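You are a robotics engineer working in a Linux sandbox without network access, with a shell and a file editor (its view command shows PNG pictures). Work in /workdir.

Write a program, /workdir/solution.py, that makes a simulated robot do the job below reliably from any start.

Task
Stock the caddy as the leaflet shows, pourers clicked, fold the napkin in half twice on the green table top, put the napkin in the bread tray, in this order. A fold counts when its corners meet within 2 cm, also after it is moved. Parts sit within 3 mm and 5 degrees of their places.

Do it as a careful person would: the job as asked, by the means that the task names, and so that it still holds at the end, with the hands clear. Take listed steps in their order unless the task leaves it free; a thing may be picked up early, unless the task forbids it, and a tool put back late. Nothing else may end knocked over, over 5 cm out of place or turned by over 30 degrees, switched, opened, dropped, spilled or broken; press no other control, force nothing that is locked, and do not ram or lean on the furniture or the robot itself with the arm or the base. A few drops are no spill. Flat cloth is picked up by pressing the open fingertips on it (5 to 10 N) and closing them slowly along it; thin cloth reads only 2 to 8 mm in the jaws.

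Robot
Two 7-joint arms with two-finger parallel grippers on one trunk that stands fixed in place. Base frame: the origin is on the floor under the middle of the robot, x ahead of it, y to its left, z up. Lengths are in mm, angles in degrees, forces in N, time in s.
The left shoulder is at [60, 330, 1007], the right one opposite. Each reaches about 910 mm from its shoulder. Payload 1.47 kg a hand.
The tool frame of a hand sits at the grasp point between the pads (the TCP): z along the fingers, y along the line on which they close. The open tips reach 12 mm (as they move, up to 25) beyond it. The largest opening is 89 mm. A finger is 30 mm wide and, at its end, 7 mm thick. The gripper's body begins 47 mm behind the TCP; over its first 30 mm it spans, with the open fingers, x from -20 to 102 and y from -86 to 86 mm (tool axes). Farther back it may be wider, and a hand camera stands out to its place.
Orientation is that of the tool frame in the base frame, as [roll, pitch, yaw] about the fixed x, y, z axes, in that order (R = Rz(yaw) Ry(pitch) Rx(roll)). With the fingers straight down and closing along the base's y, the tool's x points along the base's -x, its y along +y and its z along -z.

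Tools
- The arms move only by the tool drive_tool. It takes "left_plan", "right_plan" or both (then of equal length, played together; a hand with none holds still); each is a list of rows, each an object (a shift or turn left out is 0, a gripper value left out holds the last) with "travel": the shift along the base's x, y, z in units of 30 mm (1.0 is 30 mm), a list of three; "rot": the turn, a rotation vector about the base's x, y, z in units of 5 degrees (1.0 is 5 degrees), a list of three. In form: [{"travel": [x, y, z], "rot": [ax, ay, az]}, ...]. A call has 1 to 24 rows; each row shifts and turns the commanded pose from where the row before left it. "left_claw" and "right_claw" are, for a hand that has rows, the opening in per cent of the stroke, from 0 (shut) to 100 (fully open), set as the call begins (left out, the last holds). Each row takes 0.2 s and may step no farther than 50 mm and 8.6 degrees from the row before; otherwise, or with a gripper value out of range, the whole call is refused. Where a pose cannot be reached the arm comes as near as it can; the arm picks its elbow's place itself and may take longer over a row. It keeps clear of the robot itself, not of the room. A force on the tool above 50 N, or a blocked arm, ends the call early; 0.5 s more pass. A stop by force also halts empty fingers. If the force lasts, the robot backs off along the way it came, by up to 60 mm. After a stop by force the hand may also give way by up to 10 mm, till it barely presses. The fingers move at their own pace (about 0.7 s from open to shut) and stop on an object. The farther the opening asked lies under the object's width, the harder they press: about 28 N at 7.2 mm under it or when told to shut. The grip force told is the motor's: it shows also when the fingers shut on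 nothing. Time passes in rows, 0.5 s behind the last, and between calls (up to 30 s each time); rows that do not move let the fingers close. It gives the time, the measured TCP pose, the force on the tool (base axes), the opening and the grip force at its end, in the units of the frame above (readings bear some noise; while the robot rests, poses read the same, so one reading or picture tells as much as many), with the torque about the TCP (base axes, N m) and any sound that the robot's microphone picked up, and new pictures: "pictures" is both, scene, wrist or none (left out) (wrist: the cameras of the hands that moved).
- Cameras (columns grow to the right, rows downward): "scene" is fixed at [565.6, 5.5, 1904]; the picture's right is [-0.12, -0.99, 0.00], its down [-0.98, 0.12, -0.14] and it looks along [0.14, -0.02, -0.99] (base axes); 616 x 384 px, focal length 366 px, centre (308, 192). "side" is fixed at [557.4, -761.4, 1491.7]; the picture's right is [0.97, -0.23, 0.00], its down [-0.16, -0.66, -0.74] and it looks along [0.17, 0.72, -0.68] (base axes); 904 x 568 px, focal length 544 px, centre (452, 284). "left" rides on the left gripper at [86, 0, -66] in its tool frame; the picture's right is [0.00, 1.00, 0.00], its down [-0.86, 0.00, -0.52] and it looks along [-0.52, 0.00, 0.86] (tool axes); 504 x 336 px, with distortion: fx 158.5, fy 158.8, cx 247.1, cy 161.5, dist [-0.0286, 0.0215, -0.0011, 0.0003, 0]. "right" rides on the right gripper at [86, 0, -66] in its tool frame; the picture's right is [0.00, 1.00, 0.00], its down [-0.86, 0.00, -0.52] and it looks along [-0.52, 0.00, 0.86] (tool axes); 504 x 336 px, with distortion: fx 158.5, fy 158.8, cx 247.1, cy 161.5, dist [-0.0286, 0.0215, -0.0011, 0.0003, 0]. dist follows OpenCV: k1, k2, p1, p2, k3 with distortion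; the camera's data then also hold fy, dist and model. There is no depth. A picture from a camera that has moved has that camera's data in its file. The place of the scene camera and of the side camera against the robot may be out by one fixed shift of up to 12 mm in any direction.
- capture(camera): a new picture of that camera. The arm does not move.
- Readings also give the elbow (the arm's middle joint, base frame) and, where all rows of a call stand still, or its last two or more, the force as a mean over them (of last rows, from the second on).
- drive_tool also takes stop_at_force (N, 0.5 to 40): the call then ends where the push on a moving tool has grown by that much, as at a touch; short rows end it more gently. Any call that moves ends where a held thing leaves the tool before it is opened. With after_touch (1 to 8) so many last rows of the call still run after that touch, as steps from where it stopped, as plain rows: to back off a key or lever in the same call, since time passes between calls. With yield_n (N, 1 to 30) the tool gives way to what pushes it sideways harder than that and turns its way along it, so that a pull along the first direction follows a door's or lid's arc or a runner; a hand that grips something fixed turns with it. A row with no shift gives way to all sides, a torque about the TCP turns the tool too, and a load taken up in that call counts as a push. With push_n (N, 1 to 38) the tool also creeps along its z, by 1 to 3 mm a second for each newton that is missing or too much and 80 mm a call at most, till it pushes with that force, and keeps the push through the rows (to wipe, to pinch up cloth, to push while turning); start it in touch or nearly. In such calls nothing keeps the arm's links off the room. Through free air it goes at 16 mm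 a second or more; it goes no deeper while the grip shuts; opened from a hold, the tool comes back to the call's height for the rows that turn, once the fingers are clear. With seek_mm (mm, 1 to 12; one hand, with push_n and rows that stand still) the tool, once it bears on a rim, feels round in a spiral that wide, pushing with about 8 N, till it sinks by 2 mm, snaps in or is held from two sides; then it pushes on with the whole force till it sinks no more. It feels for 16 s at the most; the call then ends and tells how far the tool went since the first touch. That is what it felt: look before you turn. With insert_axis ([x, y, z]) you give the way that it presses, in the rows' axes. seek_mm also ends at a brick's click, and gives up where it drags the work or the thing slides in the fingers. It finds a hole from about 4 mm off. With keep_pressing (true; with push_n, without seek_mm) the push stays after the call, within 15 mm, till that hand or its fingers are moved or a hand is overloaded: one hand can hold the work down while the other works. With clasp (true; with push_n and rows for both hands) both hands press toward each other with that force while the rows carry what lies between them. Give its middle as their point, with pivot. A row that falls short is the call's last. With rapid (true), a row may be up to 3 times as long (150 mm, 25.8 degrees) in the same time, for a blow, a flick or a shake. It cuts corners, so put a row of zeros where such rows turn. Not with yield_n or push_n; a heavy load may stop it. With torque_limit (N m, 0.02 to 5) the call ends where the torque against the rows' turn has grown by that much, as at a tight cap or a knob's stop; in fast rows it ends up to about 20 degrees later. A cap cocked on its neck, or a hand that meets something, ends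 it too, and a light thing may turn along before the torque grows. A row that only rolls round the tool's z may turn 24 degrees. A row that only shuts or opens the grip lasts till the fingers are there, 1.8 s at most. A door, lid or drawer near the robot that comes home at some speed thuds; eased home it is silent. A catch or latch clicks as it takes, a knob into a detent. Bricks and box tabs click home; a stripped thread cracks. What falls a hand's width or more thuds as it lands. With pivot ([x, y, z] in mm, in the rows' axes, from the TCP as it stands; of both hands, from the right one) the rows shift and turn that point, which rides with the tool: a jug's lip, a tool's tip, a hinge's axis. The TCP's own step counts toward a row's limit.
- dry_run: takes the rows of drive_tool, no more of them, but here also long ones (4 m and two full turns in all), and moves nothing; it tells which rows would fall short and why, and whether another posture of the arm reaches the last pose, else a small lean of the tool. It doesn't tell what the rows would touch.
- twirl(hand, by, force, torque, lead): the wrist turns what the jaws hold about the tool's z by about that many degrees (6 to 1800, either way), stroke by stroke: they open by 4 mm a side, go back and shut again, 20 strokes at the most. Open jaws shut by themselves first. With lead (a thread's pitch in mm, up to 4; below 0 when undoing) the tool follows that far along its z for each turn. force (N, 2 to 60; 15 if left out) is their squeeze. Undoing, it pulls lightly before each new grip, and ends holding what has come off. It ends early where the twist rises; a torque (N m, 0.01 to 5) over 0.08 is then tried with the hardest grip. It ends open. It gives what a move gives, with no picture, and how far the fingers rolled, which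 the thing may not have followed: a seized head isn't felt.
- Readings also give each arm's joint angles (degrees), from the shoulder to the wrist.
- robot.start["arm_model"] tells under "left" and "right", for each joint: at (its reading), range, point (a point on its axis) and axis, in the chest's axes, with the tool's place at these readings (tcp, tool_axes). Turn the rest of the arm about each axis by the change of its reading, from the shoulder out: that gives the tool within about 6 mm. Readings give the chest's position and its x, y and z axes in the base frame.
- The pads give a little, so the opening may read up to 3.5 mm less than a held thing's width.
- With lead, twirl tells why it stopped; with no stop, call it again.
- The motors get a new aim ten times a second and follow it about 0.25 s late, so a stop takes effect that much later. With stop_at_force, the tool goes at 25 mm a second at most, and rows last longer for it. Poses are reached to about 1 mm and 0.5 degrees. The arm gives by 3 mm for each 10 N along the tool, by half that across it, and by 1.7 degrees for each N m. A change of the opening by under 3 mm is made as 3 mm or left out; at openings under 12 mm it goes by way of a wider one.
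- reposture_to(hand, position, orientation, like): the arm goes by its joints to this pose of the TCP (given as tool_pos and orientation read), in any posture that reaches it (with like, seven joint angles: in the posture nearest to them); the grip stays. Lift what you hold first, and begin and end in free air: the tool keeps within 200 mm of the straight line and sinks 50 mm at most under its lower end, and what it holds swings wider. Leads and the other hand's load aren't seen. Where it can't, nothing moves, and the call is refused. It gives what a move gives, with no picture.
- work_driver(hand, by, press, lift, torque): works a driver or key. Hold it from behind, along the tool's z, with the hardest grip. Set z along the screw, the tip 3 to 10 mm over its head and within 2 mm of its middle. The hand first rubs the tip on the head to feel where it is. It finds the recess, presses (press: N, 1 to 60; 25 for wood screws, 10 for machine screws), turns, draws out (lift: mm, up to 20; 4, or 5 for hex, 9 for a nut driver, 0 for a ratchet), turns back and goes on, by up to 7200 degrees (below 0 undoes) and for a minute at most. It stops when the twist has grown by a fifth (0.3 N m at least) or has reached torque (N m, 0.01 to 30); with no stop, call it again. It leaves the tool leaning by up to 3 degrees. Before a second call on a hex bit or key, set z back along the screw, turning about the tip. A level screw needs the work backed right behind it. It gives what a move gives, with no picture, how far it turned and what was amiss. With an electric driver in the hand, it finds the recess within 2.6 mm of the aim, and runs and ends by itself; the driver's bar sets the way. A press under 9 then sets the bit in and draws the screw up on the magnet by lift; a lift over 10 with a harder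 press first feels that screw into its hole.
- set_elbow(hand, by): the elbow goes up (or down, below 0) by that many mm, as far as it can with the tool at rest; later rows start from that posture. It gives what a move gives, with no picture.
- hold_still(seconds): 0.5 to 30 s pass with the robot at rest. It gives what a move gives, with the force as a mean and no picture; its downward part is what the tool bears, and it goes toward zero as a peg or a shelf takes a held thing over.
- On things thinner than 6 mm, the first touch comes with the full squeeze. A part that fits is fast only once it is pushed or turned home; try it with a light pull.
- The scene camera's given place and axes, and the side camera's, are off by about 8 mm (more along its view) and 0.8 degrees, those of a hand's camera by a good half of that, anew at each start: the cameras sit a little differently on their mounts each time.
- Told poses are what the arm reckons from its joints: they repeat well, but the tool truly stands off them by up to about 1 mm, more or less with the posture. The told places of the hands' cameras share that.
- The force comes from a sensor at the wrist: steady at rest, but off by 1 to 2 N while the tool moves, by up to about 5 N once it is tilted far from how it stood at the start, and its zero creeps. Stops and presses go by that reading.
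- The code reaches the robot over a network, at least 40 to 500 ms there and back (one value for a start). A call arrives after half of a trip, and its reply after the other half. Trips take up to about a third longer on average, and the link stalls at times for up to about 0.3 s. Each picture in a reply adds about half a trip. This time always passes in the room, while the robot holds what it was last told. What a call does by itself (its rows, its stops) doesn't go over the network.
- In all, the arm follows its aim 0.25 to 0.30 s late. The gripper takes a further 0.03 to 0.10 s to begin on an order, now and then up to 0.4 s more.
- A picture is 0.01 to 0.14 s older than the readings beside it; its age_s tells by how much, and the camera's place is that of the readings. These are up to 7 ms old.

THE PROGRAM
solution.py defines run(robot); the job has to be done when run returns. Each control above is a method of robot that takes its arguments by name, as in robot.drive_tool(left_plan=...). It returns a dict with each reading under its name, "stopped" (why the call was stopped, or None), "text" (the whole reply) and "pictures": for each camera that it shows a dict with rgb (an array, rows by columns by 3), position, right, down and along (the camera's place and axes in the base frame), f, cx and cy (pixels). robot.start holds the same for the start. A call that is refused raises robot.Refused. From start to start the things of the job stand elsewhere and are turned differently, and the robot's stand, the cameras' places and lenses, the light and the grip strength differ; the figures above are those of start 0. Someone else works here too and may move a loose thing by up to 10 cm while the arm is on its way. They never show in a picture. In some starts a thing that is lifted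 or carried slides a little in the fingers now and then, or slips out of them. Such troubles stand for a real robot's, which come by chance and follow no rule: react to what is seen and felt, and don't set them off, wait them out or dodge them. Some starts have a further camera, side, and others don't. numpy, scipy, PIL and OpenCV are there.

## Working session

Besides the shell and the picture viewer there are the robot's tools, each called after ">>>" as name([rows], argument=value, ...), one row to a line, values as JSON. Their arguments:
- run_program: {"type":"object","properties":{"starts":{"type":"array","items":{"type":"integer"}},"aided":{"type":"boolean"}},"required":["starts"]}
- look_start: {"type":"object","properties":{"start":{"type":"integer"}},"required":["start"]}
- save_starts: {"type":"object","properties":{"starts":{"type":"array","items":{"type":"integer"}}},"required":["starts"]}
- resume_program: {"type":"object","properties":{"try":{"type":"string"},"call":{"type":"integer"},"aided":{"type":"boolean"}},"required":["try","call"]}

Start 0 reads:
t: 0.0
left_tool_pos: [437.8, 150.4, 1070.0]
left_orientation: [180.0, 0.0, -180.0]
left_ft_force: [0.0, 0.0, 0.0]
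left_moment: [0.0, 0.0, 0.0]
left_finger_gap: 88.7
left_finger_force: 0.1
left_joint angles: [40.2, -12.2, -13.1, 112.5, -2.8, 79.3, -152.1]
left_elbow: [59.1, 347.1, 1304.1]
right_tool_pos: [405.0, -223.9, 1079.1]
right_orientation: [180.0, 0.0, 180.0]
right_ft_force: [0.0, 0.0, 0.0]
right_moment: [0.0, 0.0, 0.0]
right_finger_gap: 88.7
right_finger_force: 0.1
right_joint angles: [78.1, -35.9, -43.9, 119.6, -24.0, 88.1, -139.1]
right_elbow: [65.9, -475.9, 1267.0]
chest position: [-0.0, 0.1, 1006.9]
chest axes: [[1.0, 0.0, 0.0], [0.0, 1.0, 0.0], [0.0, 0.0, 1.0]]
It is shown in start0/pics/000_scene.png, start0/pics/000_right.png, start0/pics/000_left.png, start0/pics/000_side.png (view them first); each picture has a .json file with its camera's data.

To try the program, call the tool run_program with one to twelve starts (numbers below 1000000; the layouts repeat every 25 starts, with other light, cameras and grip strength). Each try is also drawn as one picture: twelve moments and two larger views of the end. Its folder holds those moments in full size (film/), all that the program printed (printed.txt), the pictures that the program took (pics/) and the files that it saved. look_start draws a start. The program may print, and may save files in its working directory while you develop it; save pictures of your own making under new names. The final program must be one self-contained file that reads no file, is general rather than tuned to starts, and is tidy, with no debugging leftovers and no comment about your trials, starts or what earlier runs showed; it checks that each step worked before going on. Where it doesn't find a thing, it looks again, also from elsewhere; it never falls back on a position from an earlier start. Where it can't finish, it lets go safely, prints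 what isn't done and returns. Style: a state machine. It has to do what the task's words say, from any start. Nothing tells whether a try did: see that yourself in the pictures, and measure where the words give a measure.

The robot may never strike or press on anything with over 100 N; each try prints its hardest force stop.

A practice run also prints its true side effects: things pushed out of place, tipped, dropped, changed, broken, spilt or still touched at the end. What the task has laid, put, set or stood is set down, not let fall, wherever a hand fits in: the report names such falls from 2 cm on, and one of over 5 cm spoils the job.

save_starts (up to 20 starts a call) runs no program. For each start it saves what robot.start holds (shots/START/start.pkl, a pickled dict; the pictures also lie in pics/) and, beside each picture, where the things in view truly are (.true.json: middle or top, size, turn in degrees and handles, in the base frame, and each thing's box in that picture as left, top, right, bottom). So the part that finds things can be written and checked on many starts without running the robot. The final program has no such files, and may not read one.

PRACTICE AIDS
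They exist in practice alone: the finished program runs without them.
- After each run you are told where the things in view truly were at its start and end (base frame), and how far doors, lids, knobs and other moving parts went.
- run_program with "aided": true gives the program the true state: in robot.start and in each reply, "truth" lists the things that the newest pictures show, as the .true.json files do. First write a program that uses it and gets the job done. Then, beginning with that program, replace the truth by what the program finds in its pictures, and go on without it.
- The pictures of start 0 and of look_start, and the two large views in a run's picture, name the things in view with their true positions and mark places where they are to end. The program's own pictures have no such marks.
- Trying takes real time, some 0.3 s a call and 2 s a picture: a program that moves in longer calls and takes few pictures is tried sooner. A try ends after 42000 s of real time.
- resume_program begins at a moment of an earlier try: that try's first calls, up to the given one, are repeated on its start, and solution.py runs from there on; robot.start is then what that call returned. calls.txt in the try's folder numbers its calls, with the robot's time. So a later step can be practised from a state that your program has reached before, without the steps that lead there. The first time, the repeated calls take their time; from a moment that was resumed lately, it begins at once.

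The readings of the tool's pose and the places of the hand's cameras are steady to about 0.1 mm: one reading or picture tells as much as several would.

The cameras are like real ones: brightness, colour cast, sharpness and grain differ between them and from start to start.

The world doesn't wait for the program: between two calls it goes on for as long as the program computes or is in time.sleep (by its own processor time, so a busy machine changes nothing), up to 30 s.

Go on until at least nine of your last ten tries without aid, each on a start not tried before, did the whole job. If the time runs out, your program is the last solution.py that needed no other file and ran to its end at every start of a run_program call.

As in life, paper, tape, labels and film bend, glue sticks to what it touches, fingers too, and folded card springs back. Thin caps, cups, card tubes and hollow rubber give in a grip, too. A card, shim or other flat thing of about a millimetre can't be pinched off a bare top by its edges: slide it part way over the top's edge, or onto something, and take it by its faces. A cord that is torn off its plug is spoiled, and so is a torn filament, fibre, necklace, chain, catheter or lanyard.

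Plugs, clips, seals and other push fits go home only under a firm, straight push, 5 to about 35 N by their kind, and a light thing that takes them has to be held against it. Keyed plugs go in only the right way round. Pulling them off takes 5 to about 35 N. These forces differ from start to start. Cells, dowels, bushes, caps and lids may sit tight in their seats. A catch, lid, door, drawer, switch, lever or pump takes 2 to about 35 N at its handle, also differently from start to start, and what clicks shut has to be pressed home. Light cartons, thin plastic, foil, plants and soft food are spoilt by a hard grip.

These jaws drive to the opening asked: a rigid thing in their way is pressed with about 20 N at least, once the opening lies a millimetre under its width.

```bash
cd /workdir; ls -laR . | head -50; for f in start0/pics/*.json; do echo $f; cat $f; echo; done; nproc; free -g; python3 -c "import cv2, numpy, scipy, PIL; print(cv2.__version__, numpy.__version__, scipy.__version__)"
```

```text
.:
total 16
drwxr-xr-x  4 agent agent 4096 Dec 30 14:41 .
drwxr-xr-x 22 root  root  4096 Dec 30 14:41 ..
drwxr-xr-x  2 agent agent 4096 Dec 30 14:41 pics
drwxr-xr-x  3 agent agent 4096 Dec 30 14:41 start0

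./pics:
total 8
drwxr-xr-x 2 agent agent 4096 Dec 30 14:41 .
drwxr-xr-x 4 agent agent 4096 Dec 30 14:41 ..

./start0:
total 12
drwxr-xr-x 3 agent agent 4096 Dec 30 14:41 .
drwxr-xr-x 4 agent agent 4096 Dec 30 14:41 ..
drwxr-xr-x 2 agent agent 4096 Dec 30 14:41 pics

./start0/pics:
total 1776
drwxr-xr-x 2 agent agent   4096 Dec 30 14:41 .
drwxr-xr-x 3 agent agent   4096 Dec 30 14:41 ..
-rw-r--r-- 1 agent agent    274 Jan  1  1970 000_left.json
-rw-r--r-- 1 agent agent 270883 Jan  1  1970 000_left.png
-rw-r--r-- 1 agent agent    275 Jan  1  1970 000_right.json
-rw-r--r-- 1 agent agent 289155 Jan  1  1970 000_right.png
-rw-r--r-- 1 agent agent    190 Jan  1  1970 000_scene.json
-rw-r--r-- 1 agent agent 426465 Jan  1  1970 000_scene.png
-rw-r--r-- 1 agent agent    197 Jan  1  1970 000_side.json
-rw-r--r-- 1 agent agent 795874 Jan  1  1970 000_side.png
start0/pics/000_left.json
{"position": [351.2, 150.7, 1136.2], "right": [-0.0007, 1.0, -0.0009], "down": [0.8556, 0.0011, 0.5177], "along": [0.5177, -0.0003, -0.8556], "f": 158.5, "cx": 247.1, "cy": 161.5, "fy": 158.8, "dist": [-0.0286, 0.0215, -0.0011, 0.0003, 0], "model": "radial", "age_s": 0.104}
start0/pics/000_right.json
{"position": [317.9, -224.4, 1145.9], "right": [-0.0008, 1.0, -0.0009], "down": [0.8557, 0.0011, 0.5175], "along": [0.5175, -0.0004, -0.8557], "f": 158.5, "cx": 247.1, "cy": 161.5, "fy": 158.8, "dist": [-0.0286, 0.0215, -0.0011, 0.0003, 0], "model": "radial", "age_s": 0.089}
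start0/pics/000_scene.json
{"position": [565.6, 5.5, 1904.0], "right": [-0.12, -0.9928, 0.0], "down": [-0.9828, 0.1188, -0.1412], "along": [0.1402, -0.017, -0.99], "f": 366.5, "cx": 308.0, "cy": 192.0, "age_s": 0.105}
start0/pics/000_side.json
{"position": [557.4, -761.4, 1491.7], "right": [0.9725, -0.2329, 0.0], "down": [-0.1573, -0.6568, -0.7375], "along": [0.1717, 0.7172, -0.6754], "f": 543.9, "cx": 452.0, "cy": 284.0, "age_s": 0.106}
2
               total        used        free      shared  buff/cache   available
Mem:               3           0           3           0           0           3
Swap:              0           0           0
4.12.0 2.3.5 1.16.1
```

View /workdir/start0/pics/000_scene.png

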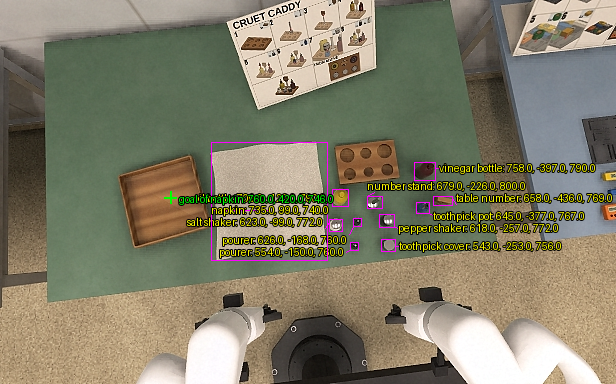

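View /workdir/start0/pics/000_side.png

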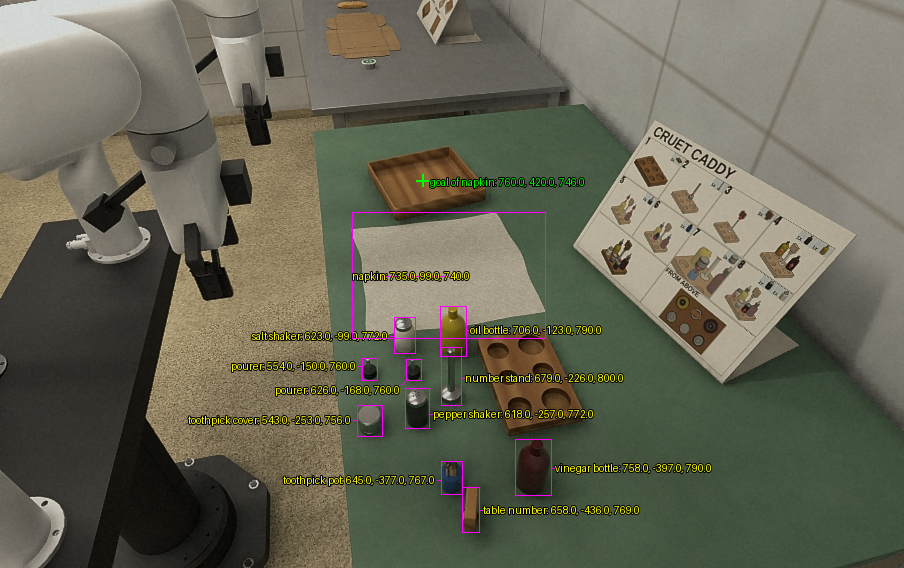

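View /workdir/start0/pics/000_left.png

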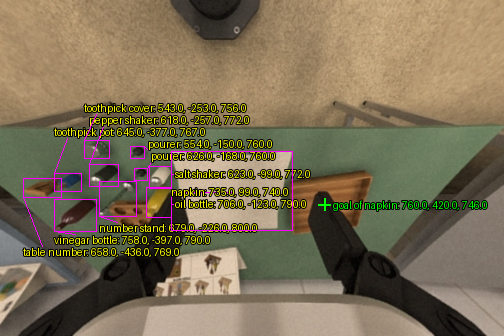

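View /workdir/start0/pics/000_right.png

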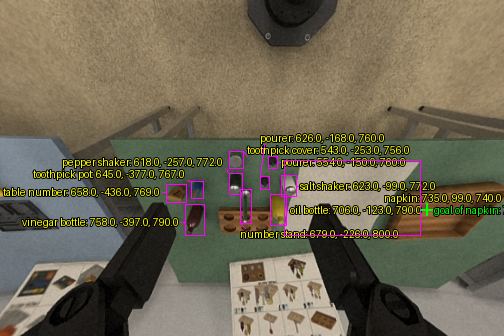

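>>> save_starts(starts=[0,1,2,3,4,5,6,7,8,9,10,11,12,13,14,15,16,17,18,19])

```text
shots/0: start.pkl, pics/000_scene.true.json, pics/000_right.true.json, pics/000_left.true.json, pics/000_side.true.json
shots/1: start.pkl, pics/000_scene.true.json, pics/000_right.true.json, pics/000_left.true.json, pics/000_side.true.json
shots/2: start.pkl, pics/000_scene.true.json, pics/000_right.true.json, pics/000_left.true.json, pics/000_side.true.json
shots/3: start.pkl, pics/000_scene.true.json, pics/000_right.true.json, pics/000_left.true.json, pics/000_side.true.json
shots/4: start.pkl, pics/000_scene.true.json, pics/000_right.true.json, pics/000_left.true.json, pics/000_side.true.json
shots/5: start.pkl, pics/000_scene.true.json, pics/000_right.true.json, pics/000_left.true.json, pics/000_side.true.json
shots/6: start.pkl, pics/000_scene.true.json, pics/000_right.true.json, pics/000_left.true.json, pics/000_side.true.json
shots/7: start.pkl, pics/000_scene.true.json, pics/000_right.true.json, pics/000_left.true.json, pics/000_side.true.json
shots/8: start.pkl, pics/000_scene.true.json, pics/000_right.true.json, pics/000_left.true.json, pics/000_side.true.json
shots/9: start.pkl, pics/000_scene.true.json, pics/000_right.true.json, pics/000_left.true.json, pics/000_side.true.json
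shots/10: start.pkl, pics/000_scene.true.json, pics/000_right.true.json, pics/000_left.true.json, pics/000_side.true.json
shots/11: start.pkl, pics/000_scene.true.json, pics/000_right.true.json, pics/000_left.true.json, pics/000_side.true.json
shots/12: start.pkl, pics/000_scene.true.json, pics/000_right.true.json, pics/000_left.true.json, pics/000_side.true.json
shots/13: start.pkl, pics/000_scene.true.json, pics/000_right.true.json, pics/000_left.true.json, pics/000_side.true.json
shots/14: start.pkl, pics/000_scene.true.json, pics/000_right.true.json, pics/000_left.true.json, pics/000_side.true.json
shots/15: start.pkl, pics/000_scene.true.json, pics/000_right.true.json, pics/000_left.true.json, pics/000_side.true.json
shots/16: start.pkl, pics/000_scene.true.json, pics/000_right.true.json, pics/000_left.true.json, pics/000_side.true.json
shots/17: start.pkl, pics/000_scene.true.json, pics/000_right.true.json, pics/000_left.true.json, pics/000_side.true.json
shots/18: start.pkl, pics/000_scene.true.json, pics/000_right.true.json, pics/000_left.true.json, pics/000_side.true.json
shots/19: start.pkl, pics/000_scene.true.json, pics/000_right.true.json, pics/000_left.true.json, pics/000_side.true.json
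```

```bash
cd /workdir; ls -R . | head -60
```

```text
.:
pics
shots
start0

./pics:

./shots:
0
1
10
11
12
13
14
15
16
17
18
19
2
3
4
5
6
7
8
9

./shots/0:
pics
start.pkl

./shots/0/pics:
000_left.json
000_left.png
000_left.true.json
000_right.json
000_right.png
000_right.true.json
000_scene.json
000_scene.png
000_scene.true.json
000_side.json
000_side.png
000_side.true.json

./shots/1:
pics
start.pkl

./shots/1/pics:
000_left.json
000_left.png
000_left.true.json
000_right.json
000_right.png
000_right.true.json
000_scene.json
000_scene.png
```

```bash
cd /workdir; cat shots/0/pics/000_scene.true.json; echo; python3 -c "
import pickle
d=pickle.load(open('shots/0/start.pkl','rb'))
for k,v in d.items():
    if k=='pictures':
        for c,p in v.items(): print(c,{a:(b.shape if hasattr(b,'shape') else b) for a,b in p.items()})
    else: print(k,repr(v)[:2500])
"
```

```text
{"time_s": 0.0, "things": [{"name": "oil bottle", "centre": [706.0, -123.0, 790.0], "size": [45.0, 45.0, 100.0], "yaw": -102.0, "tilt": 0, "foot_top_z": [740.0, 840.0], "box": [332, 189, 348, 206]}, {"name": "number stand", "centre": [679.0, -226.0, 800.0], "size": [34.0, 34.0, 120.0], "yaw": -114.0, "tilt": 0, "foot_top_z": [740.0, 860.0], "box": [367, 196, 382, 208]}, {"name": "vinegar bottle", "centre": [758.0, -397.0, 790.0], "size": [45.0, 45.0, 100.0], "yaw": -83.0, "tilt": 0, "foot_top_z": [740.0, 840.0], "box": [414, 162, 435, 180]}, {"name": "salt shaker", "centre": [623.0, -99.0, 772.0], "size": [36.0, 36.0, 65.0], "yaw": -64.0, "tilt": 0, "foot_top_z": [740.0, 805.0], "box": [329, 219, 342, 231]}, {"name": "toothpick pot", "centre": [645.0, -377.0, 767.0], "size": [30.0, 30.0, 55.0], "yaw": -102.0, "tilt": 0, "foot_top_z": [740.0, 795.0], "box": [416, 202, 429, 213]}, {"name": "pepper shaker",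 "centre": [618.0, -257.0, 772.0], "size": [36.0, 36.0, 65.0], "yaw": -88.0, "tilt": 0, "foot_top_z": [740.0, 805.0], "box": [379, 214, 394, 227]}, {"name": "toothpick cover", "centre": [543.0, -253.0, 756.0], "size": [36.0, 36.0, 33.0], "yaw": -99.0, "tilt": 0, "foot_top_z": [740.0, 773.0], "box": [381, 239, 395, 251]}, {"name": "table number", "centre": [658.0, -436.0, 769.0], "size": [44.0, 21.0, 58.0], "yaw": -109.0, "tilt": 0, "foot_top_z": [740.0, 798.0], "box": [433, 196, 452, 205]}, {"name": "pourer", "centre": [626.0, -168.0, 760.0], "size": [24.0, 24.0, 40.0], "yaw": -90.0, "tilt": 0, "foot_top_z": [740.0, 780.0], "box": [353, 218, 361, 226]}, {"name": "pourer", "centre": [554.0, -150.0, 760.0], "size": [24.0, 24.0, 40.0], "yaw": -65.0, "tilt": 0, "foot_top_z": [740.0, 780.0], "box": [350, 242, 358, 250]}, {"name": "napkin", "centre": [735.0, 99.0, 740.0], "corners": [[903.0, 270.0, 741.0], [561.0, 279.0, 741.0], [559.0, -65.0, 741.0], [900.0, -73.0, 741.0]], "top_z": 742.0, "own_corners": [[561.0, 279.0, 741.0], [559.0, -65.0, 741.0], [900.0, -73.0, 741.0], [903.0, 270.0, 741.0]], "lies_open": 1.0, "box": [211, 142, 327, 260]}, {"name": "green table top", "top": [925.0, 100.0, 740.0], "size": [1380.0, 840.0], "yaw": -90.0}, {"name": "bread tray", "top": [760.0, 420.0, 746.0], "size": [223.0, 223.0], "yaw": -80.0}]}
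stopped None
text 't: 0.0\nleft_tool_pos: [437.8, 150.4, 1070.0]\nleft_orientation: [180.0, 0.0, -180.0]\nleft_ft_force: [0.0, 0.0, 0.0]\nleft_moment: [0.0, 0.0, 0.0]\nleft_finger_gap: 88.7\nleft_finger_force: 0.1\nleft_joint angles: [40.2, -12.2, -13.1, 112.5, -2.8, 79.3, -152.1]\nleft_elbow: [59.1, 347.1, 1304.1]\nright_tool_pos: [405.0, -223.9, 1079.1]\nright_orientation: [180.0, 0.0, 180.0]\nright_ft_force: [0.0, 0.0, 0.0]\nright_moment: [0.0, 0.0, 0.0]\nright_finger_gap: 88.7\nright_finger_force: 0.1\nright_joint angles: [78.1, -35.9, -43.9, 119.6, -24.0, 88.1, -139.1]\nright_elbow: [65.9, -475.9, 1267.0]\nchest position: [-0.0, 0.1, 1006.9]\nchest axes: [[1.0, 0.0, 0.0], [0.0, 1.0, 0.0], [0.0, 0.0, 1.0]]'
t 0.0
left_tool_pos [437.8, 150.4, 1070.0]
left_orientation [180.0, 0.0, -180.0]
left_ft_force [0.0, 0.0, 0.0]
left_moment [0.0, 0.0, 0.0]
left_finger_gap 88.7
left_finger_force 0.1
left_joint angles [40.2, -12.2, -13.1, 112.5, -2.8, 79.3, -152.1]
left_elbow [59.1, 347.1, 1304.1]
right_tool_pos [405.0, -223.9, 1079.1]
right_orientation [180.0, 0.0, 180.0]
right_ft_force [0.0, 0.0, 0.0]
right_moment [0.0, 0.0, 0.0]
right_finger_gap 88.7
right_finger_force 0.1
right_joint angles [78.1, -35.9, -43.9, 119.6, -24.0, 88.1, -139.1]
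right_elbow [65.9, -475.9, 1267.0]
chest position [-0.0, 0.1, 1006.9]
chest axes [[1.0, 0.0, 0.0], [0.0, 1.0, 0.0], [0.0, 0.0, 1.0]]
scene {'position': (3,), 'right': (3,), 'down': (3,), 'along': (3,), 'f': 366.5, 'cx': 308.0, 'cy': 192.0, 'age_s': 0.105, 'rgb': (384, 616, 3)}
right {'position': (3,), 'right': (3,), 'down': (3,), 'along': (3,), 'f': 158.5, 'cx': 247.1, 'cy': 161.5, 'fy': 158.8, 'dist': (5,), 'model': 'radial', 'age_s': 0.089, 'rgb': (336, 504, 3)}
left {'position': (3,), 'right': (3,), 'down': (3,), 'along': (3,), 'f': 158.5, 'cx': 247.1, 'cy': 161.5, 'fy': 158.8, 'dist': (5,), 'model': 'radial', 'age_s': 0.104, 'rgb': (336, 504, 3)}
side {'position': (3,), 'right': (3,), 'down': (3,), 'along': (3,), 'f': 543.9, 'cx': 452.0, 'cy': 284.0, 'age_s': 0.106, 'rgb': (568, 904, 3)}
arm_model {'left': {'at': [40.16, -12.15, -13.07, 112.53, -2.79, 79.32, -152.1], 'range': [[-175.0, 175.0], [-116.0, 118.0], [-175.0, 175.0], [-3.0, 181.0], [-175.0, 175.0], [-95.0, 178.0], [-175.0, 175.0]], 'point': [[60.0, 330.0, 0.0], [60.0, 330.0, 0.0], [12.9, 369.8, 286.4], [58.7, 346.6, 297.2], [370.7, 185.8, 309.8], [370.7, 185.8, 309.8], [437.9, 150.3, 212.8]], 'axis': [[0.0, 0.0, -1.0], [0.6449, 0.7643, 0.0], [0.1609, -0.1358, -0.9776], [0.4591, 0.8871, -0.0476], [-0.8686, 0.4595, 0.1852], [0.4677, 0.8839, 0.0002], [-0.0002, -0.0001, 1.0]], 'slides': [False, False, False, False, False, False, False], 'tcp': [437.9, 150.3, 63.0], 'tool_axes': [[-1.0, -0.0003, -0.0002], [-0.0003, 1.0, 0.0001], [0.0002, 0.0001, -1.0]]}, 'right': {'at': [78.07, -35.89, -43.92, 119.58, -24.01, 88.12, -139.08], 'range': [[-175.0, 175.0], [-116.0, 118.0], [-175.0, 175.0], [-3.0, 181.0], [-175.0, 175.0], [-95.0, 178.0], [-175.0, 175.0]], 'point': [[60.0, -330.0, 0.0], [60.0, -330.0, 0.0], [24.5, -498.1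, 237.4], [66.5, -475.6, 259.5], [347.5, -273.6, 319.1], [347.5, -273.6, 319.1], [404.9, -223.8, 222.1]], 'axis': [[0.0, 0.0, 1.0], [-0.9784, 0.2067, 0.0], [-0.1212, -0.5736, 0.8101], [-0.5885, 0.6987, 0.4067], [0.755, 0.655, -0.0327], [-0.6553, 0.7554, 0.0], [0.0, 0.0, -1.0]], 'slides': [False, False, False, False, False, False, False], 'tcp': [404.9, -223.8, 72.3], 'tool_axes': [[-1.0, -0.0005, 0.0], [-0.0005, 1.0, 0.0], [0.0, 0.0, -1.0]]}}
```

>>> save_starts(starts=[20,21,22,23,24])

```text
shots/20: start.pkl, pics/000_scene.true.json, pics/000_right.true.json, pics/000_left.true.json, pics/000_side.true.json
shots/21: start.pkl, pics/000_scene.true.json, pics/000_right.true.json, pics/000_left.true.json, pics/000_side.true.json
shots/22: start.pkl, pics/000_scene.true.json, pics/000_right.true.json, pics/000_left.true.json, pics/000_side.true.json
shots/23: start.pkl, pics/000_scene.true.json, pics/000_right.true.json, pics/000_left.true.json, pics/000_side.true.json
shots/24: start.pkl, pics/000_scene.true.json, pics/000_right.true.json, pics/000_left.true.json, pics/000_side.true.json
```

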